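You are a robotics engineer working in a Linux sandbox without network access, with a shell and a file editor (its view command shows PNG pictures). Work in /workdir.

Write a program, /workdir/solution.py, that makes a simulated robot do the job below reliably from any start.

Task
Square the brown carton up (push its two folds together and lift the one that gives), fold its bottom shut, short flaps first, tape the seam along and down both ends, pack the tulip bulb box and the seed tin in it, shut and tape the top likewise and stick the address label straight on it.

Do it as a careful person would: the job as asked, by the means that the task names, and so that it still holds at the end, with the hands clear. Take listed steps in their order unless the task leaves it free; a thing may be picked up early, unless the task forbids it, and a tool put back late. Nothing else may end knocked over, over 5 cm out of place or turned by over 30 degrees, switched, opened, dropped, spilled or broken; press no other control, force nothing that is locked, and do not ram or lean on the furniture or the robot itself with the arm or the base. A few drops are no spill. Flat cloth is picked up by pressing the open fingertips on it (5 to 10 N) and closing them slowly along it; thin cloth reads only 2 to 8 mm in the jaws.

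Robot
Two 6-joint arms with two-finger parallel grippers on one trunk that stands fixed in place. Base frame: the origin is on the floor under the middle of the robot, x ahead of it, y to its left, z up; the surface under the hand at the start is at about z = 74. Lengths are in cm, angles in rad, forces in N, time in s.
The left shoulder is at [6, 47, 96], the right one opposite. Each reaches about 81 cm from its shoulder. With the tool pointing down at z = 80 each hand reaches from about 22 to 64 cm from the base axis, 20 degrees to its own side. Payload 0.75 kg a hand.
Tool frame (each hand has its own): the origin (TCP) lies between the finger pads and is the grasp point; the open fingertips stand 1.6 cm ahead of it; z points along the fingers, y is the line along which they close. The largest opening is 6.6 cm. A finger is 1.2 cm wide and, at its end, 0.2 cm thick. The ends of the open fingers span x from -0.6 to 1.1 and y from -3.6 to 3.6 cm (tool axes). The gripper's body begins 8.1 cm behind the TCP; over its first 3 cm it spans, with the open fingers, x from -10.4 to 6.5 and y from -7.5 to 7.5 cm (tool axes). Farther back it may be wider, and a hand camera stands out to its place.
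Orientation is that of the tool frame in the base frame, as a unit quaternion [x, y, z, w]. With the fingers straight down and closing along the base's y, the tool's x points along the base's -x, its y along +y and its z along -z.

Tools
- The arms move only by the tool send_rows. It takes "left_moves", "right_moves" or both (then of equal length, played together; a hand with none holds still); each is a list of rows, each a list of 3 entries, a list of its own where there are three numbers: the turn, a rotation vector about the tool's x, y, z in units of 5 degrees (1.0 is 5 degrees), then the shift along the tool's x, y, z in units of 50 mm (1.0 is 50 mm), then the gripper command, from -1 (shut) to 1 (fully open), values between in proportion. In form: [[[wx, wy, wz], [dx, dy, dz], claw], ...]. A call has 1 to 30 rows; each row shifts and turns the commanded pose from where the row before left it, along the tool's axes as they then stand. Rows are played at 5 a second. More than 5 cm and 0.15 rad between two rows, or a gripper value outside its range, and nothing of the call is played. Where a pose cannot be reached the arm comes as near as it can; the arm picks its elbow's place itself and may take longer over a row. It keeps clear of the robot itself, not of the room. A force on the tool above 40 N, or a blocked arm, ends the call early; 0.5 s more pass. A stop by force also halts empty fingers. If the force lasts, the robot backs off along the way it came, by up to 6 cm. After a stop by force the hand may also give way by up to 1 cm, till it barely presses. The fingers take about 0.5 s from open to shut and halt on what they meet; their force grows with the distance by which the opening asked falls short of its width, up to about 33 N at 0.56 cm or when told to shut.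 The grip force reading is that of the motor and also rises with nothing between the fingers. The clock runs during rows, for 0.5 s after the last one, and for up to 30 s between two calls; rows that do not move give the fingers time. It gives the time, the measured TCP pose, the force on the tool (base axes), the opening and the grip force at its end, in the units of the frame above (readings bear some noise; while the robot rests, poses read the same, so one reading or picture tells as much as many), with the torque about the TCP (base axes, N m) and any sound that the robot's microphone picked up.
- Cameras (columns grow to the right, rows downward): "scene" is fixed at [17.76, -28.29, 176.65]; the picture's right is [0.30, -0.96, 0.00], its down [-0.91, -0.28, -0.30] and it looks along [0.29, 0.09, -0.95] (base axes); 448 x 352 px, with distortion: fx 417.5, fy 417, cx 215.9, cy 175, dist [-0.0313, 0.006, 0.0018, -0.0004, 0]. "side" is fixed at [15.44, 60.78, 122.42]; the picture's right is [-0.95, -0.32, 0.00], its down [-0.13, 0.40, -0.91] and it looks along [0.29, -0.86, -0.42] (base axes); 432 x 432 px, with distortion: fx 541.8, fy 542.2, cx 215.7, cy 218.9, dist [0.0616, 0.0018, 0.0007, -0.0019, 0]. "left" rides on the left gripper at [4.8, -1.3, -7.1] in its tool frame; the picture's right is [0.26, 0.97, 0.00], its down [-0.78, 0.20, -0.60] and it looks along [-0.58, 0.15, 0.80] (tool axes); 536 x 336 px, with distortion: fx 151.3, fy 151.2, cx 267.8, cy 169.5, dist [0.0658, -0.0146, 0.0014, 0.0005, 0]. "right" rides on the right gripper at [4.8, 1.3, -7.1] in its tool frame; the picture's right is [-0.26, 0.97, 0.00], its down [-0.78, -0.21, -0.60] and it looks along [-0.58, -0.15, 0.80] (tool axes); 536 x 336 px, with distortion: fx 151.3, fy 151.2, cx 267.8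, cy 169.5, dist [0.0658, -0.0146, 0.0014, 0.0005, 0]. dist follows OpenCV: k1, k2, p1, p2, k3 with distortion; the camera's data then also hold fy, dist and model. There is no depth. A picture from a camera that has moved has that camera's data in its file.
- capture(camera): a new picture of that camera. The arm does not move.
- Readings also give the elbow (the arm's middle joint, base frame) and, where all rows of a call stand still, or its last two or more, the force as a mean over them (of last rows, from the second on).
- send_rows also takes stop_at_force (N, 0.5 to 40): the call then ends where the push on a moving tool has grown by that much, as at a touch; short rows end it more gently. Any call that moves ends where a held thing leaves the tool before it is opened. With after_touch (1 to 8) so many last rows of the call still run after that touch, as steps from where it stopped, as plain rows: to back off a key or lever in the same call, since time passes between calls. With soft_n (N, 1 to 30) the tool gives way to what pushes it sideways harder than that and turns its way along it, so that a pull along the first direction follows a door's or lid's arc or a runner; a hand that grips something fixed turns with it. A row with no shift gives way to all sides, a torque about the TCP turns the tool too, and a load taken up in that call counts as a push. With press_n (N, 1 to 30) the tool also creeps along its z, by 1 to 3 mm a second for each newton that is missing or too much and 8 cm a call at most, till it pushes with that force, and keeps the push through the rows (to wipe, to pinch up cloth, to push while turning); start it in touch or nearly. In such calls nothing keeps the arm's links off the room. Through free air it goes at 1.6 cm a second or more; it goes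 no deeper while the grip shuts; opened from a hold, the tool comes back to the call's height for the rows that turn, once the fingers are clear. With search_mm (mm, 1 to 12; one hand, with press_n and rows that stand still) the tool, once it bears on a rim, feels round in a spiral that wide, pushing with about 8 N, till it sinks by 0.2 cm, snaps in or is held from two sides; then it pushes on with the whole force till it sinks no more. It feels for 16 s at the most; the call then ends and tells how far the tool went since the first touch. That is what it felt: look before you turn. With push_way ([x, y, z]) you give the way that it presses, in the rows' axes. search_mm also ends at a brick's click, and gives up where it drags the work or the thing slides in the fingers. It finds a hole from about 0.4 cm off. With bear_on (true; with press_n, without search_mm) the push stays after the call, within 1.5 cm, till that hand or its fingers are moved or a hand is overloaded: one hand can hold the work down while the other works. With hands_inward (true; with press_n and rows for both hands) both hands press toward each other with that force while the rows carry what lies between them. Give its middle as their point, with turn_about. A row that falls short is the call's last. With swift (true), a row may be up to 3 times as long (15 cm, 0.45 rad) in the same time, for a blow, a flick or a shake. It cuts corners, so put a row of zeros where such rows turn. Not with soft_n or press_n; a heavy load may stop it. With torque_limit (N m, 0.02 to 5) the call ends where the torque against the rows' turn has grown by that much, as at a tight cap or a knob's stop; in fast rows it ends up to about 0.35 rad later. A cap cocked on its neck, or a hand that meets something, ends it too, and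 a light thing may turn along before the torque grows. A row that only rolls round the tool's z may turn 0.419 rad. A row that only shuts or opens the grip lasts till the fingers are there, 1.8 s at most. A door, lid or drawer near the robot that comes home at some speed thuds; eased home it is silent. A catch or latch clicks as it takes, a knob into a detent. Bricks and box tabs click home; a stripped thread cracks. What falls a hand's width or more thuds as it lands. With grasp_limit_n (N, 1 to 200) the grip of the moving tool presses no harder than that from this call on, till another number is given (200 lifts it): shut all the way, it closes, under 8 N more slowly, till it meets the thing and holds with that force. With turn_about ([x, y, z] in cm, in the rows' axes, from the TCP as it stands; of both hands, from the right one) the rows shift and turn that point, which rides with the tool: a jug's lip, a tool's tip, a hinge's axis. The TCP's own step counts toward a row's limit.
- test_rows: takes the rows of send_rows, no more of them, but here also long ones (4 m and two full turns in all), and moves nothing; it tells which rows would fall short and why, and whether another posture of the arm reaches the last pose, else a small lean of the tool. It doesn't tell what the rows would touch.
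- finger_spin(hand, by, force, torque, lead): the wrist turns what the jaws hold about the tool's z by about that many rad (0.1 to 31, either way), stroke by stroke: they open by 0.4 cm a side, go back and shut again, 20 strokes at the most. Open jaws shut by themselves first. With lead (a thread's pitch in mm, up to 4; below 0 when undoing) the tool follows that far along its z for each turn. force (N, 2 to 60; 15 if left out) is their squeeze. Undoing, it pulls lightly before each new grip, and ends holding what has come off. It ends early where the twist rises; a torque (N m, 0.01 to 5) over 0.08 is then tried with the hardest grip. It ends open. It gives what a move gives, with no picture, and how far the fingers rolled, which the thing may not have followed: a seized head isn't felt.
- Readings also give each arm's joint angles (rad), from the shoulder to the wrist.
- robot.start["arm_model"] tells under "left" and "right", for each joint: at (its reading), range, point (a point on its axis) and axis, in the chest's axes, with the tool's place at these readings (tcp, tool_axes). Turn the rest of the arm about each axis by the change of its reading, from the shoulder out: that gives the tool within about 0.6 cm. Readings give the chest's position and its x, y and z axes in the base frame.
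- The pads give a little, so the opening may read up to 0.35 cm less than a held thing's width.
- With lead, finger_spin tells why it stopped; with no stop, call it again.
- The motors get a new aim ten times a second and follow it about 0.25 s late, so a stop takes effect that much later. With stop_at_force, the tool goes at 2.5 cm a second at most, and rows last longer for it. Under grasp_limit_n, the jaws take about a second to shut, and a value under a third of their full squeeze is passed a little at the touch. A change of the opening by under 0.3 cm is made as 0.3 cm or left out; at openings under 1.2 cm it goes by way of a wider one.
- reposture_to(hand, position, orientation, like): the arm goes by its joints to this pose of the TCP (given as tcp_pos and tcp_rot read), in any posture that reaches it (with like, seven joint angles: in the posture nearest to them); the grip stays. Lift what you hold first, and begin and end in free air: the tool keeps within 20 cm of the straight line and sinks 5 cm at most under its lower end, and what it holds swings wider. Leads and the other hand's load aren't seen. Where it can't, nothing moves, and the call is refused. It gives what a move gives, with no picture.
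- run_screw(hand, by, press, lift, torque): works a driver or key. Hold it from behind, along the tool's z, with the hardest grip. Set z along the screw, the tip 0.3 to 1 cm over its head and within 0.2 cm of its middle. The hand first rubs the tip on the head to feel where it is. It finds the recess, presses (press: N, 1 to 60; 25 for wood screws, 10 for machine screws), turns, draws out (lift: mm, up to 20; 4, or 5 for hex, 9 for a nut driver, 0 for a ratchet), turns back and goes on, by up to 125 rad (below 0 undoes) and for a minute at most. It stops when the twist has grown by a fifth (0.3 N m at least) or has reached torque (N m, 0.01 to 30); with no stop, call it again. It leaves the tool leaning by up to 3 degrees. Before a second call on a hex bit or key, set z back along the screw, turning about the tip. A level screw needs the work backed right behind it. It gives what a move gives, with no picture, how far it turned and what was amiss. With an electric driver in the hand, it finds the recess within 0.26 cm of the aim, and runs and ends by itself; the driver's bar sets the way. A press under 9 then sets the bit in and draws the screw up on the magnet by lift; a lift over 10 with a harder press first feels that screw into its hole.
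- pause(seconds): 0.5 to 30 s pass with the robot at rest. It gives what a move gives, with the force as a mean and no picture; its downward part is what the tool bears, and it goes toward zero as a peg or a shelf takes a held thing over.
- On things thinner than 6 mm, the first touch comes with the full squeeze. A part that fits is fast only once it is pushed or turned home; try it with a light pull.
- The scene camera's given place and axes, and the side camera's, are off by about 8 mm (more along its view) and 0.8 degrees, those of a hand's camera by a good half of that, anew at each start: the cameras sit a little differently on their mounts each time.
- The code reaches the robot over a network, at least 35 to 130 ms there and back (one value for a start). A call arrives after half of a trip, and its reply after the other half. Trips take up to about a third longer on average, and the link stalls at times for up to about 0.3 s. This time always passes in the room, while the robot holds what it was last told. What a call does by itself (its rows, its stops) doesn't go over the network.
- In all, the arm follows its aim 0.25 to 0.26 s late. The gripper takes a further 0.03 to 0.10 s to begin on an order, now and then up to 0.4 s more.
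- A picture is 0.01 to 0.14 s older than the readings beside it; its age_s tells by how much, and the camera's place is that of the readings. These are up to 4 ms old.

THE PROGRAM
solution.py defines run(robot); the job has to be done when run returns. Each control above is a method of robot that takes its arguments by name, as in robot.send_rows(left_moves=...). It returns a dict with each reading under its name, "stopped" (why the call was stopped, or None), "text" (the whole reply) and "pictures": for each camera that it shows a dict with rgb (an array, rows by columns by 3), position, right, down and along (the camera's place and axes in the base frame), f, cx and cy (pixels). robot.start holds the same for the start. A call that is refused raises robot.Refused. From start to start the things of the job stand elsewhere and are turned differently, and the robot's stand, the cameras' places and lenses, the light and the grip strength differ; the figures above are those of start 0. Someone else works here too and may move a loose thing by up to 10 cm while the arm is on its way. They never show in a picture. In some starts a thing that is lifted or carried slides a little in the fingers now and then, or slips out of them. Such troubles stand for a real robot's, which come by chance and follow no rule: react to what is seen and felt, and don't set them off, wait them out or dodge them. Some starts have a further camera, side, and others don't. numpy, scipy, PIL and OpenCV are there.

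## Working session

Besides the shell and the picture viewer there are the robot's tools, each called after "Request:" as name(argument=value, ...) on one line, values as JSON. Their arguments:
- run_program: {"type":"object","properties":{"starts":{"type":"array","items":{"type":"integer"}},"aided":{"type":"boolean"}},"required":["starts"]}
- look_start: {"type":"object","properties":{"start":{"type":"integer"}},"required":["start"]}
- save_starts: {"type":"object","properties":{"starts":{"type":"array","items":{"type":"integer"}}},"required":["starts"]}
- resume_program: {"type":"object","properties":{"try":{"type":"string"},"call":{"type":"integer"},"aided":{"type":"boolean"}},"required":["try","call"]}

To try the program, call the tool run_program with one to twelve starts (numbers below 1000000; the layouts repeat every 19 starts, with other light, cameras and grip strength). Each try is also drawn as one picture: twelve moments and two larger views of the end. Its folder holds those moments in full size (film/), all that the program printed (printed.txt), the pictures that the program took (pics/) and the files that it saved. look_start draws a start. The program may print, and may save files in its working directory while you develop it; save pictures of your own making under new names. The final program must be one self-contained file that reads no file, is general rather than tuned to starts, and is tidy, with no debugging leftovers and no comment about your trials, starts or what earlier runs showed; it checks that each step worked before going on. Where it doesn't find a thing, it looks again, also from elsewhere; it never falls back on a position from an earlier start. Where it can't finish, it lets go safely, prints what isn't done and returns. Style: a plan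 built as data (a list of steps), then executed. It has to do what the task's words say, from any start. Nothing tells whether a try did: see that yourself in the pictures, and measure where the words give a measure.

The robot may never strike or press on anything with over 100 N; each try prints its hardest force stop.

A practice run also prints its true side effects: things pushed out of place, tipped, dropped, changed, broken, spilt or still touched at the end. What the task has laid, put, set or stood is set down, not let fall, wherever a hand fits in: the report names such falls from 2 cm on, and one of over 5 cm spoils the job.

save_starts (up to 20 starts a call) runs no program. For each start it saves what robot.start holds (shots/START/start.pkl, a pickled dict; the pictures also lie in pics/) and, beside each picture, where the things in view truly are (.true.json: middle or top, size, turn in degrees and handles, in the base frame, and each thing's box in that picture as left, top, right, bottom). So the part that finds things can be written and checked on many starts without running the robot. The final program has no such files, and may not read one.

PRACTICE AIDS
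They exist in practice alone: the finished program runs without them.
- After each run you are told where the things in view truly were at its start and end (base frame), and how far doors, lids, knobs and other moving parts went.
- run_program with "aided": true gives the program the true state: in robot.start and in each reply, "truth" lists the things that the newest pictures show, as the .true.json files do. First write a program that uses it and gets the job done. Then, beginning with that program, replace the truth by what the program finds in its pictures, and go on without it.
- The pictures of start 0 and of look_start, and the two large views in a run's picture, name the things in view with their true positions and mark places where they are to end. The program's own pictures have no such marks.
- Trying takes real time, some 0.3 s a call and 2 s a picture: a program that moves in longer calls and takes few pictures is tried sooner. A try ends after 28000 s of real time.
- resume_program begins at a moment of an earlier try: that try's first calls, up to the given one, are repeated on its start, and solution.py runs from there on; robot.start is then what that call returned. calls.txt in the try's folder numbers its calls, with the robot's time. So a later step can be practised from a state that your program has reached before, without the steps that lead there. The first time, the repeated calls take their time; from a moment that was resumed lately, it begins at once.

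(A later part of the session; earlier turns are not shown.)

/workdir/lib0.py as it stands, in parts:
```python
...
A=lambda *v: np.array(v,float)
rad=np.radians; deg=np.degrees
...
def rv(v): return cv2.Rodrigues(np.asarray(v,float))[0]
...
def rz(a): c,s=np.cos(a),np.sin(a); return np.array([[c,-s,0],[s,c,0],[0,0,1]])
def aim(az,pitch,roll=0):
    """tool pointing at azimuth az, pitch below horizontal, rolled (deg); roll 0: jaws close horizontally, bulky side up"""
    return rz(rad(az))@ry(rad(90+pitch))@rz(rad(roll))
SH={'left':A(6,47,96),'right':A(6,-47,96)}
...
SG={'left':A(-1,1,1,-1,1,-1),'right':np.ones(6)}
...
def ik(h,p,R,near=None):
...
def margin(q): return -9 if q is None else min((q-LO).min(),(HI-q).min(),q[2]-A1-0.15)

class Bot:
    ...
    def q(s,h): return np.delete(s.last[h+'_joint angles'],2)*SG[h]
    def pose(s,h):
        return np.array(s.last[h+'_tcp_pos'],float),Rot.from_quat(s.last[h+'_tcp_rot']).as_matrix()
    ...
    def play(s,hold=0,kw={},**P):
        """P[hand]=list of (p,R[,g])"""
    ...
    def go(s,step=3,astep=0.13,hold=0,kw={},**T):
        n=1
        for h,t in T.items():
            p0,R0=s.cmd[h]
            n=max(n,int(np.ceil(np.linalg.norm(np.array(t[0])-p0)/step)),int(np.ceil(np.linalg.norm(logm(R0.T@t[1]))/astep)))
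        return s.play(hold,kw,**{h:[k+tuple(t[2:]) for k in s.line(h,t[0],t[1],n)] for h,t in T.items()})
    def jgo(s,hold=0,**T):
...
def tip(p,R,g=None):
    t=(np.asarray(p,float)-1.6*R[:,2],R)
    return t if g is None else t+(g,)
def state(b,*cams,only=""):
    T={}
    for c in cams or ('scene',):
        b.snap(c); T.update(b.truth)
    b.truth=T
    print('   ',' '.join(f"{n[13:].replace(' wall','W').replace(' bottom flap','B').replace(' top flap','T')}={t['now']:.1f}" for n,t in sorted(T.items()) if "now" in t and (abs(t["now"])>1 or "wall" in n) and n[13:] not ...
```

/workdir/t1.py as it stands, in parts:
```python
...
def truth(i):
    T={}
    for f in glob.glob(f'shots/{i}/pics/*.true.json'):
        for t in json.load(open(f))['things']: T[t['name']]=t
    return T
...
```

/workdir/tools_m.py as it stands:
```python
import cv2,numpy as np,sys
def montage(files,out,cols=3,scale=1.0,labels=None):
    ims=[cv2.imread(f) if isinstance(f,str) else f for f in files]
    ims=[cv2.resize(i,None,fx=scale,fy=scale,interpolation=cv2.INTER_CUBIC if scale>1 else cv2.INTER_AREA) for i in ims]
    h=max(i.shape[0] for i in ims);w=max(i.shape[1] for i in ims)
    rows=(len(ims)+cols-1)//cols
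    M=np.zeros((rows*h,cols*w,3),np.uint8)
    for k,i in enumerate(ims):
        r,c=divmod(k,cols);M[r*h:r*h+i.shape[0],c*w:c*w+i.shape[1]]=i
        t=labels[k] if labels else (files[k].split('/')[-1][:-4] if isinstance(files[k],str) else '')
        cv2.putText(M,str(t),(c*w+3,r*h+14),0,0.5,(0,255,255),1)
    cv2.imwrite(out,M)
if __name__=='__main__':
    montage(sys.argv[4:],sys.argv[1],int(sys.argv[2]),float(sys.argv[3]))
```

View /workdir/v/a.png

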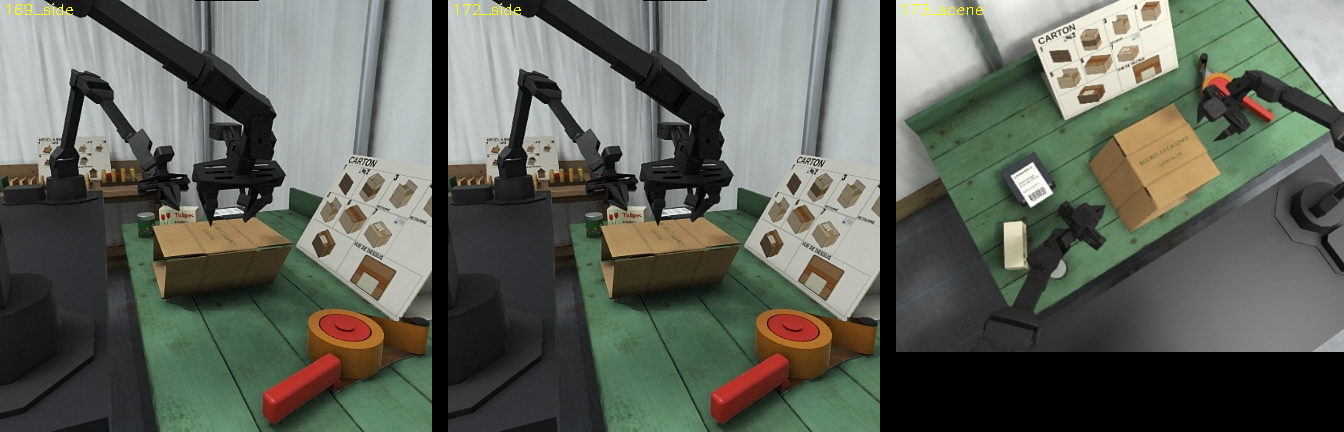

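```bash
cd /workdir; ls; cat lib0.py; cat body.py
```

```text
body.py
lib0.py
pics
runs
shots
solution.py
start0
sv.py
t1.py
tools_m.py
v
vt.py
import numpy as np, cv2, time, json
from scipy.spatial.transform import Rotation as Rot
np.set_printoptions(suppress=True,precision=2,linewidth=200)
A=lambda *v: np.array(v,float)
rad=np.radians; deg=np.degrees
X,Y,Z=np.eye(3)
def unit(v):
    v=np.asarray(v,float); return v/np.linalg.norm(v)
def frame(z,y):
    z=unit(z); y=np.asarray(y,float); y=unit(y-z*(y@z)); return np.column_stack([np.cross(y,z),y,z])
def frame_zx(z,x):
    z=unit(z); x=np.asarray(x,float); x=unit(x-z*(x@z)); return np.column_stack([x,np.cross(z,x),z])
def rv(v): return cv2.Rodrigues(np.asarray(v,float))[0]
def logm(R): return Rot.from_matrix(R).as_rotvec()
def rx(a): c,s=np.cos(a),np.sin(a); return np.array([[1,0,0],[0,c,-s],[0,s,c]])
def ry(a): c,s=np.cos(a),np.sin(a); return np.array([[c,0,s],[0,1,0],[-s,0,c]])
def rz(a): c,s=np.cos(a),np.sin(a); return np.array([[c,-s,0],[s,c,0],[0,0,1]])
def aim(az,pitch,roll=0):
    """tool pointing at azimuth az, pitch below horizontal, rolled (deg); roll 0: jaws close horizontally, bulky side up"""
    return rz(rad(az))@ry(rad(90+pitch))@rz(rad(roll))
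SH={'left':A(6,47,96),'right':A(6,-47,96)}
LO=A(-3.054,-1.815,0.035,-3.054,-1.8326,-3.054); HI=A(3.054,1.2217,3.1067,3.054,2.199,3.054)
SG={'left':A(-1,1,1,-1,1,-1),'right':np.ones(6)}
L1=np.hypot(5.955,30); A1=np.arctan2(5.955,30); L2=30.; L3=20.
def fk(h,q,full=False):
    R=rz(q[0])@ry(q[1]); e=SH[h]+R@A(5.955,0,30); R=R@ry(q[2]-np.pi/2); w=e+L2*R[:,0]
    R=R@rx(q[3])@ry(q[4])@rx(q[5])@ry(np.pi/2)
    return (w+L3*R[:,2],R,e,w) if full else (w+L3*R[:,2],R)
def ik(h,p,R,near=None):
    w=np.asarray(p)-L3*R[:,2]-SH[h]; r=np.hypot(w[0],w[1]); d=np.hypot(r,w[2])
    if d>L1+L2-1e-6 or d<8: return None
    q0=np.arctan2(w[1],w[0])
    a=np.arctan2(r,w[2])-np.arccos((L1*L1+d*d-L2*L2)/(2*L1*d))
    q1=a-A1; q2=np.pi-np.arccos((L1*L1+L2*L2-d*d)/(2*L1*L2))+A1
    M=(rz(q0)@ry(q1+q2-np.pi/2)).T@R@ry(-np.pi/2)
    b=np.arccos(np.clip(M[0,0],-1,1)); a=np.arctan2(M[1,0],-M[2,0]); c=np.arctan2(M[0,1],M[0,2])
    wrap=lambda x:(x+np.pi)%(2*np.pi)-np.pi
    S=[A(q0,q1,q2,a,b,c),A(q0,q1,q2,wrap(a+np.pi),-b,wrap(c+np.pi))]
    if near is None: return min(S,key=lambda q:abs(q[3]))
    for q in S: q[[3,5]]=near[[3,5]]+wrap(q[[3,5]]-near[[3,5]])
    return min(S,key=lambda q:np.abs(q-near).sum())
def margin(q): return -9 if q is None else min((q-LO).min(),(HI-q).min(),q[2]-A1-0.15)

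class Bot:
    def __init__(s,robot):
        s.r=robot; s.last=robot.start; s.cmd={}; s.grip={}; s.qc={}; s.quiet=False
        for h in ('left','right'):
            s.sync(h); s.grip[h]=1. if s.last[h+'_gripper_width']>6.4 else -1.
    def sync(s,h): s.cmd[h]=s.pose(h); s.qc[h]=s.q(h)
    def q(s,h): return np.delete(s.last[h+'_joint angles'],2)*SG[h]
    def pose(s,h):
        return np.array(s.last[h+'_tcp_pos'],float),Rot.from_quat(s.last[h+'_tcp_rot']).as_matrix()
    def line(s,h,p,R,n):
        p0,R0=s.cmd[h]; w=logm(R0.T@R)
        return [(p0+(np.asarray(p)-p0)*i/n,R0@rv(w*i/n)) for i in range(1,n+1)]
    def play(s,hold=0,kw={},**P):
        """P[hand]=list of (p,R[,g])"""
        M={}; n=max(len(v) for v in P.values())+hold
        for h,path in P.items():
            path=list(path)+[path[-1]]*(n-len(path)); rows=[]; q=s.qc[h]
            for t in path:
                p0,R0=s.cmd[h]; p=np.array(t[0],float)
                if len(t)>2: s.grip[h]=t[2]
                q2=ik(h,p,t[1],q)
                if margin(q2)<0: raise RuntimeError(f'{h} unreachable {p} {q2}')
                q=q2
                rows.append([[float(v) for v in logm(R0.T@t[1])/rad(5)],[float(v) for v in R0.T@(p-p0)/5],float(s.grip[h])]); s.cmd[h]=(p,t[1])
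            M[h+'_moves']=rows; s.qc[h]=q
        for i in range(0,n,30):
            s.last=s.r.send_rows(**{k:v[i:i+30] for k,v in M.items()},**kw)
            if s.last['stopped']: break
        for h in P:
            p,R=s.pose(h)
            if not s.quiet or s.last['stopped']: print(h[0],'t',s.last['t'],'cmd',s.cmd[h][0].round(1),'err',(p-s.cmd[h][0]).round(2),deg(logm(R@s.cmd[h][1].T)).round(1),'F',s.last[h+'_ft_force'],'w',s.last[h+'_gripper_width'],(s.last["stopped"] or "")[:70],s.extra())
            if s.last['stopped']: s.sync(h)
        return s.last
    def extra(s):
        if s.last["stopped"]: return ""
        return ' | '.join(l for l in s.last['text'].split('\n') if not l.startswith(('t:','left_','right_','chest','left joints','right joints','stops so far')))
    def go(s,step=3,astep=0.13,hold=0,kw={},**T):
        n=1
        for h,t in T.items():
            p0,R0=s.cmd[h]
            n=max(n,int(np.ceil(np.linalg.norm(np.array(t[0])-p0)/step)),int(np.ceil(np.linalg.norm(logm(R0.T@t[1]))/astep)))
        return s.play(hold,kw,**{h:[k+tuple(t[2:]) for k in s.line(h,t[0],t[1],n)] for h,t in T.items()})
    def jgo(s,hold=0,**T):
        Q={h:ik(h,t[0],t[1],s.qc[h]) for h,t in T.items()}
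        for h in T:
            if margin(Q[h])<0: Q[h]=ik(h,T[h][0],T[h][1])
            if margin(Q[h])<0: raise RuntimeError(f'{h} unreachable {T[h][0]} {Q[h]}')
        n=1
        while True:
            P={h:[fk(h,s.qc[h]+(Q[h]-s.qc[h])*i/n)+tuple(T[h][2:]) for i in range(1,n+1)] for h in T}
            if all(np.linalg.norm(a[0]-b[0])<4.5 and np.linalg.norm(logm(a[1].T@b[1]))<0.14 for h in T for a,b in zip([s.cmd[h]]+P[h],P[h])) and all(np.abs(Q[h]-s.qc[h]).max()/n<0.25 for h in T): break
            n+=1
        return s.play(hold,{},**P)
    def jaws(s,kw={},hold=1,**G): return s.play(hold,kw,**{h:[s.cmd[h]+(g,)] for h,g in G.items()})
    def snap(s,*cams):
        for c in cams: r=s.r.capture(camera=c)
        s.truth={t['name']:t for t in r.get('truth',[])} if isinstance(r.get('truth'),list) else r.get('truth')
        return r['pictures'][cams[-1]]
def tip(p,R,g=None):
    t=(np.asarray(p,float)-1.6*R[:,2],R)
    return t if g is None else t+(g,)
def state(b,*cams,only=""):
    T={}
    for c in cams or ('scene',):
        b.snap(c); T.update(b.truth)
    b.truth=T
    print('   ',' '.join(f"{n[13:].replace(' wall','W').replace(' bottom flap','B').replace(' top flap','T')}={t['now']:.1f}" for n,t in sorted(T.items()) if "now" in t and (abs(t["now"])>1 or "wall" in n) and n[13:] not in ("back wall","right wall")),[(t['centre'],t['yaw'],t['tilt']) for n,t in T.items() if n=='brown carton'],T.get('brown carton inside',{}).get('top'))
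def run(robot):
    b=Bot(robot)
    b.cmd['right']=(A(39.4,-19,88.8),aim(92,97)); b.cmd['left']=(A(41,.8,75.7),aim(-73,25))
    b.go(right=([39.4,-21,94],aim(92,97)),step=1);state(b,'side')
    b.go(left=([39,5,90],aim(-73,25)),right=([39.4,-32,94],aim(92,60)));state(b,'side')
    robot.pause(seconds=30);state(b,'side','scene')
```

View /workdir/start0/pics/000_scene.png

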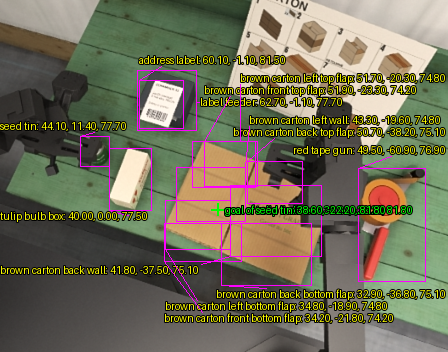

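```bash
cd /workdir; cat sv.py; ls runs/012_start4 runs/012_start4/pics | tail -30; python3 -c "
import json
d=json.load(open('shots/4/pics/000_scene.true.json'))
for t in (d if isinstance(d,list) else d.get('things',d)): print(t)
" | cut -c1-420
```

```text
# sv.py RUN cols scale [filter regex] [first:last] -> v/a.png
import sys,glob,re
from tools_m import *
r=glob.glob(f'runs/{int(sys.argv[1]):03d}_*')[0]
F=[f for f in sorted(glob.glob(r+'/pics/*.png')) if '/000_' not in f and re.search(sys.argv[4] if len(sys.argv)>4 else '',f.split('/')[-1])]
if len(sys.argv)>5: F=eval('F['+sys.argv[5]+']')
print(len(F)); montage(F,'v/a.png',int(sys.argv[2]),float(sys.argv[3]))
runs/012_start4:
calls.txt
film
film.png
pics
printed.txt
solution.py

runs/012_start4/pics:
164_side.json
164_side.png
167_side.json
167_side.png
169_side.json
169_side.png
172_side.json
172_side.png
173_scene.json
173_scene.png
{'name': 'brown carton', 'centre': [36.9, -9.4, 74.2], 'size': [21.0, 10.1, 0.4], 'yaw': -96.0, 'tilt': 0, 'foot_top_z': [74.0, 74.3]}
{'name': 'tulip bulb box', 'centre': [34.3, 11.4, 77.5], 'size': [13.0, 5.2, 7.0], 'yaw': -30.0, 'tilt': 0, 'foot_top_z': [74.0, 81.0], 'box': [184, 232, 200, 260]}
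{'name': 'brown carton inside', 'top': [32.4, -8.9, 81.8], 'size': [19.8, 13.8], 'yaw': -96.0}
{'name': 'seed tin', 'centre': [30.4, 23.0, 77.7], 'size': [5.5, 5.5, 7.5], 'yaw': 141.0, 'tilt': 0, 'foot_top_z': [74.0, 81.5]}
{'name': 'address label', 'centre': [55.1, 17.2, 81.5], 'size': [7.6, 11.4, 0.0], 'yaw': -88.0, 'tilt': 0, 'foot_top_z': [81.4, 81.6], 'box': [115, 162, 151, 207]}
{'name': 'brown carton left wall', 'centre': [37.2, -6.4, 74.8], 'moves': 'turns', 'axis': [-0.99, 0.11, 0.0], 'pivot': [36.4, -13.8, 74.9], 'now': 2.0, 'shut_open': [90.0, 0.0], 'box': [207, 181, 264, 223]}
{'name': 'brown carton left bottom flap', 'centre': [28.8, -5.5, 74.8], 'handles': [[25.5, -7.5, 74.9]], 'moves': 'turns', 'axis': [-0.11, -0.99, 0.03], 'pivot': [32.5, -5.9, 74.8], 'now': 0.0, 'shut_open': [90.0, 0.0], 'box': [221, 203, 275, 245]}
{'name': 'brown carton front bottom flap', 'centre': [28.0, -8.4, 74.2], 'handles': [[25.4, -4.7, 74.2]], 'moves': 'turns', 'axis': [0.11, 0.99, 0.0], 'pivot': [31.8, -8.8, 74.2], 'now': 0.0, 'shut_open': [90.0, 0.0], 'box': [222, 204, 290, 247]}
{'name': 'brown carton back wall', 'centre': [35.3, -24.3, 75.1], 'moves': 'turns', 'axis': [-0.99, 0.11, 0.0], 'pivot': [34.2, -34.7, 74.9], 'now': 178.0, 'shut_open': [90.0, 0.0], 'box': [257, 162, 325, 204]}
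{'name': 'brown carton left top flap', 'centre': [45.6, -7.3, 74.8], 'handles': [[48.6, -7.6, 74.8]], 'moves': 'turns', 'axis': [0.11, 0.99, -0.03], 'pivot': [41.8, -6.9, 74.8], 'now': 0.0, 'shut_open': [90.0, 0.0], 'box': [197, 155, 245, 195]}
{'name': 'brown carton back bottom flap', 'centre': [26.4, -23.3, 75.1], 'handles': [[23.1, -26.4, 75.1]], 'moves': 'turns', 'axis': [-0.11, -0.99, 0.0], 'pivot': [30.2, -23.7, 75.1], 'now': 0.0, 'shut_open': [90.0, 0.0], 'box': [266, 175, 336, 225]}
{'name': 'brown carton front top flap', 'centre': [45.7, -10.3, 74.2], 'handles': [[48.7, -10.6, 74.2]], 'moves': 'turns', 'axis': [-0.11, -0.99, 0.0], 'pivot': [41.9, -9.9, 74.2], 'now': 0.0, 'shut_open': [90.0, 0.0], 'box': [196, 154, 247, 194]}
{'name': 'brown carton right wall', 'centre': [35.0, -27.3, 74.4], 'moves': 'turns', 'axis': [-0.99, 0.11, 0.0], 'pivot': [35.8, -19.8, 74.3], 'now': 2.0, 'shut_open': [90.0, 0.0]}
{'name': 'brown carton back top flap', 'centre': [44.1, -25.2, 75.1], 'handles': [[47.1, -25.5, 75.1]], 'moves': 'turns', 'axis': [0.11, 0.99, 0.0], 'pivot': [40.3, -24.8, 75.1], 'now': 0.0, 'shut_open': [90.0, 0.0], 'box': [240, 127, 302, 172]}
{'name': 'brown carton right bottom flap', 'centre': [26.5, -26.4, 74.4], 'handles': [[23.8, -23.7, 74.4]], 'moves': 'turns', 'axis': [0.11, 0.99, -0.03], 'pivot': [30.3, -26.8, 74.4], 'now': -0.0, 'shut_open': [90.0, 0.0]}
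{'name': 'label feeder', 'centre': [57.7, 17.3, 77.7], 'size': [12.0, 11.8, 7.5], 'yaw': -88.0, 'tilt': 0, 'foot_top_z': [74.0, 81.5], 'box': [105, 152, 158, 207]}
```

```bash
cd /workdir; cat >> lib0.py <<'EOF'
def tube(b):
    t=b.truth['brown carton']; c=A(*t['centre']); e=rz(rad(t['yaw']))@X
    th=[b.truth[n]['now'] for n in ('brown carton left wall','brown carton right wall') if n in b.truth][0]
    return c,e,t['yaw'],th
EOF
cat > body.py <<'EOF'
def run(robot):
    b=Bot(robot); b.quiet=True
    b.cmd['right']=(A(39.4,-19,88.8),aim(92,97)); b.cmd['left']=(A(41,.8,75.7),aim(-73,25))
    state(b,'scene','side')
    c,e,yaw,th=tube(b); H=c+10.7*e
    def arc(a,r=13,off=0.5):
        a=rad(a); return H+r*(np.cos(a)*e+np.sin(a)*Z)+off*(np.sin(a)*e-np.cos(a)*Z)
    R=aim(yaw+180,95)
    b.go(left=([39,10,76.5],aim(-73,25)),step=2)
    b.go(left=([36,18,95],aim(-73,45)));state(b,'side')
    for a0,a1 in ((112,130),(112,145),(100,160),(100,176)):
        if a1>130:
            c,e,yaw,th=tube(b); H=c+10.7*e; R=aim(yaw+180,90)
            # press from above on the back wall near the corner
            top=lambda a:H+15.3*(np.cos(rad(a))*e+np.sin(rad(a))*Z)-2*e
            b.go(right=tip(top(th)+3*Z,R));
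            b.play(right=[tip(top(a)+0.0*Z,R) for a in np.arange(th,a1+1,4)],hold=2)
        else:
            b.play(right=[tip(arc(a),R) for a in np.arange(a0,a1+1,3)],hold=2)
        print('target',a1,b.pose('right')[0],b.last['right_ft_force']);state(b,'scene','side')
        p=b.cmd['right'][0]
        b.play(right=[tip(arc(a,13,1.5) if a1==130 else top(a)+1.5*Z,R) for a in np.arange(a1,94,-4)],hold=2); state(b,'side')
        b.go(right=(b.cmd['right'][0]+6*Z,R),hold=3); state(b,'side')
        robot.pause(seconds=2); state(b,'scene','side')
EOF
cat lib0.py body.py > solution.py
```

```text
(no output)
```

Request:
resume_program(try="011_start4", call=135, aided=true)

```text
start 4: the program crashed; ended at 190 s after 27 calls; force stops 0; side effects: none; picture: runs/013_start4/film.png
truly, at the start (base frame, cm): brown carton middle [36.9, -9.4, 74.2], turned -96.0 degrees; tulip bulb box middle [34.3, 11.4, 77.5], turned -30.0 degrees; brown carton inside top [32.4, -8.9, 81.8], turned -96.0 degrees; seed tin middle [30.4, 23.0, 77.7], turned 141.0 degrees; address label middle [55.1, 17.2, 81.5], turned -88.0 degrees; brown carton left wall middle [37.2, -6.4, 74.8], turned to 2.0 degrees (shut 90.0, open 0.0); brown carton left bottom flap middle [28.8, -5.5, 74.8], turned to 0.0 degrees (shut 90.0, open 0.0); brown carton front bottom flap middle [28.0, -8.4, 74.2], turned to 0.0 degrees (shut 90.0, open 0.0); brown carton back wall middle [35.3, -24.3, 75.1], turned to 178.0 degrees (shut 90.0, open 0.0); brown carton left top flap middle [45.6, -7.3, 74.8], turned to 0.0 degrees (shut 90.0, open 0.0); brown carton back bottom flap middle [26.4, -23.3, 75.1], turned to 0.0 degrees (shut 90.0, open 0.0); brown carton front top flap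 middle [45.7, -10.3, 74.2], turned to 0.0 degrees (shut 90.0, open 0.0); brown carton right wall middle [35.0, -27.3, 74.4], turned to 2.0 degrees (shut 90.0, open 0.0); brown carton back top flap middle [44.1, -25.2, 75.1], turned to 0.0 degrees (shut 90.0, open 0.0); brown carton right bottom flap middle [26.5, -26.4, 74.4], turned to -0.0 degrees (shut 90.0, open 0.0); label feeder middle [57.7, 17.3, 77.7], turned -88.0 degrees
truly, at the end (base frame, cm): brown carton middle [40.7, 0.7, 74.2], turned -89.0 degrees; tulip bulb box middle [42.6, 30.1, 77.5], turned -27.0 degrees; brown carton inside top [36.2, 0.6, 81.8], turned -89.0 degrees; seed tin middle [29.2, 26.9, 77.7], turned 140.0 degrees; address label middle [55.1, 17.2, 81.5], turned -88.0 degrees; brown carton right wall middle [41.0, -15.9, 78.8], turned to 37.9 degrees (shut 90.0, open 0.0); brown carton back wall middle [40.9, -11.1, 83.8], turned to 142.1 degrees (shut 90.0, open 0.0); brown carton right top flap middle [49.5, -15.7, 78.8], turned to -0.0 degrees (shut 90.0, open 0.0); brown carton right bottom flap middle [32.5, -16.0, 78.8], turned to -0.0 degrees (shut 90.0, open 0.0); brown carton back top flap middle [49.8, -11.0, 83.8], turned to 0.0 degrees (shut 90.0, open 0.0); brown carton back bottom flap middle [32.0, -11.3, 83.8], turned to 0.0 degrees (shut 90.0, open 0.0); brown carton left bottom flap middle [32.1, 5.3, 79.1], turned to -0.0 degrees (shut 90.0, open 0.0); brown carton left wall middle [40.6, 5.4, 79.1], turned to 37.9 degrees (shut 90.0, open 0.0); brown carton left top flap middle [49.1, 5.5, 79.1], turned to 0.0 degrees (shut 90.0, open 0.0); brown carton front bottom flap middle [31.8, 0.5, 74.2], turned to 0.1 degrees (shut 90.0, open 0.0); brown carton front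 top flap middle [49.6, 0.8, 74.2], turned to 1.1 degrees (shut 90.0, open 0.0)
truly, parts that move: brown carton left wall turns from 90 (shut) to 0 (open) degrees: 2 at the start, 2 to 112.6 on the way, 37.9 at the end; brown carton left bottom flap turns from 90 (shut) to 0 (open) degrees: 0 at the start, 0 to 0 on the way, -0 at the end; brown carton front bottom flap turns from 90 (shut) to 0 (open) degrees: 0 at the start, 0 to 0.1 on the way, 0.1 at the end; brown carton back wall turns from 90 (shut) to 0 (open) degrees: 178 at the start, 67.4 to 178 on the way, 142.1 at the end; brown carton left top flap turns from 90 (shut) to 0 (open) degrees: 0 at the start, 0 to 0.3 on the way, 0 at the end; brown carton back bottom flap turns from 90 (shut) to 0 (open) degrees: 0 at the start, 0 to 0 on the way, 0 at the end; brown carton front top flap turns from 90 (shut) to 0 (open) degrees: 0 at the start, 0 to 1.2 on the way, 1.1 at the end; brown carton right wall turns from 90 (shut) to 0 (open) degrees: 2 at the start, 2 to 112.6 on the way, 37.9 at the end
    frontT=1.2 leftW=109.0 [([41.2, -12.4, 74.2], -93.0, 0)] None
    frontT=1.2 leftW=109.0 [([41.2, -12.4, 74.2], -93.0, 0)] None
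target 130 [ 41.13 -15.51  86.42] [-4.2, -6.1, 1.1]
    frontT=1.1 leftW=112.6 [([41.8, -9.2, 74.2], -91.0, 0)] None
    frontT=1.1 leftW=68.2 [([41.6, -6.0, 74.2], -90.0, 0)] None
    frontT=1.1 leftW=59.9 [([41.6, -6.0, 74.2], -90.0, 0)] None
    frontT=1.1 leftW=59.9 [([41.6, -6.0, 74.2], -90.0, 0)] None
target 145 [41.98 -2.88 85.05] [-4.9, -8.4, 0.4]
    frontT=1.1 leftW=34.7 [([40.7, 0.7, 74.2], -89.0, 0)] [36.3, 0.6, 81.8]
    frontT=1.1 leftW=37.9 [([40.7, 0.7, 74.2], -89.0, 0)] [36.2, 0.6, 81.8]
    leftW=37.9 [([40.7, 0.7, 74.2], -89.0, 0)] [36.2, 0.6, 81.8]
    leftW=37.9 [([40.7, 0.7, 74.2], -89.0, 0)] [36.2, 0.6, 81.8]
Traceback (most recent call last):
  File "solution.py", line 131, in run
    b.play(right=[tip(top(a)+0.0*Z,R) for a in np.arange(th,a1+1,4)],hold=2)
    ~~~~~~^^^^^^^^^^^^^^^^^^^^^^^^^^^^^^^^^^^^^^^^^^^^^^^^^^^^^^^^^^^^^^^^^^
  File "solution.py", line 65, in play
    if margin(q2)<0: raise RuntimeError(f'{h} unreachable {p} {q2}')
                     ^^^^^^^^^^^^^^^^^^^^^^^^^^^^^^^^^^^^^^^^^^^^^^^
RuntimeError: right unreachable [40.7   0.97 88.19] [ 0.94  1.1   0.33  0.    1.71 -0.64]
```

```bash
cd /workdir; cat > body.py <<'EOF'
def run(robot):
    b=Bot(robot); b.quiet=True
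    state(b,'scene','side')
    c,e,yaw,th=tube(b); H=c+10.7*e; Lf=c-10.7*e
    def cage(t,down=0.0,push=0):
        ph=max(55,t/2+4); R=aim(yaw+180,ph,90); t=rad(t); f=rad(ph)
        F=H+15.5*(np.cos(t)*e+np.sin(t)*Z)+0.2*Z
        a=6.6*np.sin(f)+6.6*np.cos(f)/np.tan(t)
        return tip(F-a*e+3.3*(np.sin(f)*e-np.cos(f)*Z)-down*Z-push*e,R,1)
    RL=aim(yaw,50,90)
    b.jgo(left=tip(Lf-3*e+8*Z,RL,-1),right=cage(th,-5,-4))
    b.go(left=tip(Lf-2.5*e+0.2*Z,RL,-1),right=cage(th,-1,-1),step=1.5)
    b.go(left=tip(Lf-0.5*e-0.2*Z,RL,-1),step=1); state(b,'side')
    b.quiet=False
    b.play(right=[cage(t,-0.3) for t in np.arange(th,86,3)],hold=2); state(b,'side')
    b.go(right=cage(86,0.6),hold=2); state(b,'side')
    b.go(left=tip(Lf-6*e+3*Z,RL,-1)); b.go(left=tip(Lf-14*e+22*Z,RL,-1))
    for t0,t1 in ((86,140),(90,160),(90,175)):
        b.play(right=[cage(t,0.6) for t in np.arange(t0,t1+1,3)],hold=2); state(b,'scene','side')
        b.play(right=[cage(t,0.3) for t in np.arange(t1,89,-3)],hold=2); state(b,'side')
        b.go(right=cage(90,-2,-0.0),hold=2,step=1); state(b,'side')
        b.go(right=cage(90,-3,-4),hold=3,step=1); state(b,'side')
        c,e,yaw,th=tube(b); H=c+10.7*e
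        if th<80:
            b.go(right=cage(th,-1,-1));b.play(right=[cage(t,0.3) for t in np.arange(th,91,3)],hold=2); state(b,'side')
        else: b.go(right=cage(90,-1)); b.go(right=cage(90,0.6))
EOF
cat lib0.py body.py > solution.py
```

```text
(no output)
```

Request:
resume_program(try="012_start4", call=142, aided=true)

```text
start 4: the program crashed; ended at 195 s after 2 calls; force stops 0; side effects: none; picture: runs/014_start4/film.png
truly, at the start (base frame, cm): brown carton middle [36.9, -9.4, 74.2], turned -96.0 degrees; tulip bulb box middle [34.3, 11.4, 77.5], turned -30.0 degrees; brown carton inside top [32.4, -8.9, 81.8], turned -96.0 degrees; seed tin middle [30.4, 23.0, 77.7], turned 141.0 degrees; address label middle [55.1, 17.2, 81.5], turned -88.0 degrees; brown carton left wall middle [37.2, -6.4, 74.8], turned to 2.0 degrees (shut 90.0, open 0.0); brown carton left bottom flap middle [28.8, -5.5, 74.8], turned to 0.0 degrees (shut 90.0, open 0.0); brown carton front bottom flap middle [28.0, -8.4, 74.2], turned to 0.0 degrees (shut 90.0, open 0.0); brown carton back wall middle [35.3, -24.3, 75.1], turned to 178.0 degrees (shut 90.0, open 0.0); brown carton left top flap middle [45.6, -7.3, 74.8], turned to 0.0 degrees (shut 90.0, open 0.0); brown carton back bottom flap middle [26.4, -23.3, 75.1], turned to 0.0 degrees (shut 90.0, open 0.0); brown carton front top flap middle [45.7, -10.3, 74.2], turned to 0.0 degrees (shut 90.0, open 0.0); brown carton right wall middle [35.0, -27.3, 74.4], turned to 2.0 degrees (shut 90.0, open 0.0); brown carton back top flap middle [44.1, -25.2, 75.1], turned to 0.0 degrees (shut 90.0, open 0.0); brown carton right bottom flap middle [26.5, -26.4, 74.4], turned to -0.0 degrees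 (shut 90.0, open 0.0); label feeder middle [57.7, 17.3, 77.7], turned -88.0 degrees
truly, at the end (base frame, cm): brown carton middle [41.2, -11.4, 74.2], turned -92.0 degrees; tulip bulb box middle [42.6, 30.1, 77.5], turned -27.0 degrees; seed tin middle [30.4, 23.0, 77.7], turned 141.0 degrees; address label middle [55.1, 17.2, 81.5], turned -88.0 degrees; brown carton left bottom flap middle [32.9, -4.9, 80.5], turned to -0.0 degrees (shut 90.0, open 0.0); brown carton left wall middle [41.4, -5.1, 80.5], turned to 53.9 degrees (shut 90.0, open 0.0); brown carton back wall middle [40.9, -20.2, 86.7], turned to 126.1 degrees (shut 90.0, open 0.0); brown carton right wall middle [40.8, -26.4, 80.3], turned to 53.9 degrees (shut 90.0, open 0.0); brown carton back bottom flap middle [32.1, -19.9, 86.7], turned to 0.1 degrees (shut 90.0, open 0.0); brown carton right bottom flap middle [32.3, -26.2, 80.3], turned to -0.0 degrees (shut 90.0, open 0.0); brown carton back top flap middle [49.8, -20.4, 86.7], turned to 0.1 degrees (shut 90.0, open 0.0); brown carton left top flap middle [49.9, -5.4, 80.5], turned to 0.3 degrees (shut 90.0, open 0.0); brown carton right top flap middle [49.3, -26.7, 80.3], turned to -0.0 degrees (shut 90.0, open 0.0); brown carton front bottom flap middle [32.3, -11.1, 74.2], turned to 0.0 degrees (shut 90.0, open 0.0); brown carton front top flap middle [50.1, -11.6, 74.2], turned to 1.1 degrees (shut 90.0, open 0.0); label feeder middle [57.7, 17.3, 77.7], turned -88.0 degrees
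truly, parts that move: brown carton left wall turns from 90 (shut) to 0 (open) degrees: 2 at the start, 2 to 109 on the way, 53.9 at the end; brown carton left bottom flap turns from 90 (shut) to 0 (open) degrees: 0 at the start, 0 to 0 on the way, -0 at the end; brown carton front bottom flap turns from 90 (shut) to 0 (open) degrees: 0 at the start, 0 to 0 on the way, 0 at the end; brown carton back wall turns from 90 (shut) to 0 (open) degrees: 178 at the start, 71 to 178 on the way, 126.1 at the end; brown carton left top flap turns from 90 (shut) to 0 (open) degrees: 0 at the start, 0 to 0.3 on the way, 0.3 at the end; brown carton back bottom flap turns from 90 (shut) to 0 (open) degrees: 0 at the start, 0 to 0.1 on the way, 0.1 at the end; brown carton front top flap turns from 90 (shut) to 0 (open) degrees: 0 at the start, 0 to 1.2 on the way, 1.1 at the end; brown carton right wall turns from 90 (shut) to 0 (open) degrees: 2 at the start, 2 to 109 on the way, 53.9 at the end
    frontT=1.1 leftW=53.9 [([41.2, -11.4, 74.2], -92.0, 0)] None
Traceback (most recent call last):
  File "solution.py", line 125, in run
    b.jgo(left=tip(Lf-3*e+8*Z,RL,-1),right=cage(th,-5,-4))
    ~~~~~^^^^^^^^^^^^^^^^^^^^^^^^^^^^^^^^^^^^^^^^^^^^^^^^^
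  File "solution.py", line 90, in jgo
    if margin(Q[h])<0: raise RuntimeError(f'{h} unreachable {T[h][0]} {Q[h]}')
                       ^^^^^^^^^^^^^^^^^^^^^^^^^^^^^^^^^^^^^^^^^^^^^^^^^^^^^^^
RuntimeError: left unreachable [41.71  3.32 83.43] [-0.71  0.66  1.53 -0.91  0.69  3.12]
```

```bash
cd /workdir; cat > mock.py <<'EOF'
# dry run: python3 mock.py RUN|sN  (uses last.pkl of the run or shots/N); perfect tracking, frozen truth
import sys,glob,pickle,json,numpy as np,runpy,os,io,contextlib
from lib0 import *
class Refused(Exception): pass
class M:
    Refused=Refused
    def __init__(s,a):
        if a[0]=='s':
            s.start=pickle.load(open(f'shots/{a[1:]}/start.pkl','rb')); s.truth=json.load(open(f'shots/{a[1:]}/pics/000_scene.true.json'))
            if isinstance(s.truth,dict): s.truth=s.truth['things']
            s.start['truth']=s.truth
        else:
            d=pickle.load(open(glob.glob(f'runs/{int(a):03d}_*')[0]+'/last.pkl','rb')); s.start=d['last']; s.truth=list(d['truth'].values())
        s.l=dict(s.start); s.l['stopped']=None; s.l['text']=''; s.n=0
        s.p={h:(np.array(s.l[h+'_tcp_pos'],float),Rot.from_quat(s.l[h+'_tcp_rot']).as_matrix()) for h in SH}
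        s.q={h:np.delete(s.l[h+'_joint angles'],2)*SG[h] for h in SH}; s.m=9
    def send_rows(s,**k):
        for h in SH:
            for w,d,g in k.get(h+'_moves',[]):
                lim=3 if k.get('swift') else 1
                assert np.linalg.norm(d)<=1.0001*lim and (np.linalg.norm(w)*rad(5)<=0.1501*lim or (abs(w[0])+abs(w[1])<1e-6 and abs(w[2])*rad(5)<0.419)) and abs(g)<=1,(w,d,g)
                p,R=s.p[h]; s.p[h]=(p+R@np.array(d)*5,R@rv(np.array(w)*rad(5))); s.q[h]=ik(h,*s.p[h],s.q[h]); s.m=min(s.m,margin(s.q[h]))
                s.l[h+'_gripper_width']=3.3*(g+1)
            s.l[h+'_tcp_pos']=list(s.p[h][0]); s.l[h+'_tcp_rot']=list(Rot.from_matrix(s.p[h][1]).as_quat()); s.l[h+'_joint angles']=list(np.insert(s.q[h]*SG[h],2,0))
        s.n+=1; return dict(s.l)
    def capture(s,camera):
        P=pickle.load(open('shots/0/start.pkl','rb'))['pictures']; return {'pictures':P,'truth':s.truth}
    def pause(s,seconds): return dict(s.l)
m=M(sys.argv[1]); f=os.path.abspath('solution.py'); ns=runpy.run_path(f); os.environ['MOCK']='1'
o=io.StringIO()
try:
    with contextlib.redirect_stdout(o): ns['run'](m)
    print('mock ok, calls',m.n,'min margin',round(m.m,3))
except Exception as e:
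    import traceback; print(o.getvalue()[-400:]); print(''.join(traceback.format_exception(e)[2:])[-900:])
EOF
python3 - <<'EOF'
s=open('/workdir/lib0.py').read()
s=s.replace("    b.truth=T\n","    b.truth=T\n    if not os.environ.get('MOCK'): b.all={**getattr(b,'all',{}),**T}; pickle.dump({'last':{k:v for k,v in b.last.items() if k!='pictures'},'truth':b.all},open('last.pkl','wb'))\n")
s=s.replace("import numpy as np, cv2, time, json","import numpy as np, cv2, time, json, os, pickle")
open('/workdir/lib0.py','w').write(s)
EOF
python3 - <<'EOF'
import sys; sys.path.insert(0,'/workdir')
from lib0 import *
for r in (90,-90):
    R=aim(-92,50,r); print(r,R[:,0],ik('left',A(41,1,76),R))
    R=aim(88,55,r); print(r,R[:,0],ik('right',A(41,-22,86),R))
    R=aim(88,88,r); print(r,R[:,0],ik('right',A(41,-7,78),R))
EOF
```

```text
90 [ 1.   -0.03 -0.  ] [-0.75  0.84  1.47 -1.04  0.6  -3.03]
90 [-1.    0.03 -0.  ] [ 0.37  0.32  1.99  0.86  0.77 -0.21]
90 [-1.    0.03 -0.  ] [0.84 0.82 1.23 0.03 1.06 0.87]
-90 [-1.    0.03 -0.  ] [-0.75  0.84  1.47 -1.04  0.6   0.11]
-90 [ 1.   -0.03 -0.  ] [0.37 0.32 1.99 0.86 0.77 2.93]
-90 [ 1.   -0.03 -0.  ] [ 0.84  0.82  1.23  0.03  1.06 -2.28]
```

```bash
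cd /workdir; sed -i 's/RL=aim(yaw,50,90)/RL=aim(yaw,50,-90)/' body.py; cat lib0.py body.py > solution.py; python3 mock.py s4
```

```text
    leftW=2.0 [([36.9, -9.4, 74.2], -96.0, 0)] [32.4, -8.9, 81.8]

  File "/workdir/solution.py", line 126, in run
    b.jgo(left=tip(Lf-3*e+8*Z,RL,-1),right=cage(th,-5,-4))
    ~~~~~^^^^^^^^^^^^^^^^^^^^^^^^^^^^^^^^^^^^^^^^^^^^^^^^^
  File "/workdir/solution.py", line 90, in jgo
    if margin(Q[h])<0: raise RuntimeError(f'{h} unreachable {T[h][0]} {Q[h]}')
                       ^^^^^^^^^^^^^^^^^^^^^^^^^^^^^^^^^^^^^^^^^^^^^^^^^^^^^^^
RuntimeError: right unreachable [45.26 70.16 79.36] None
```

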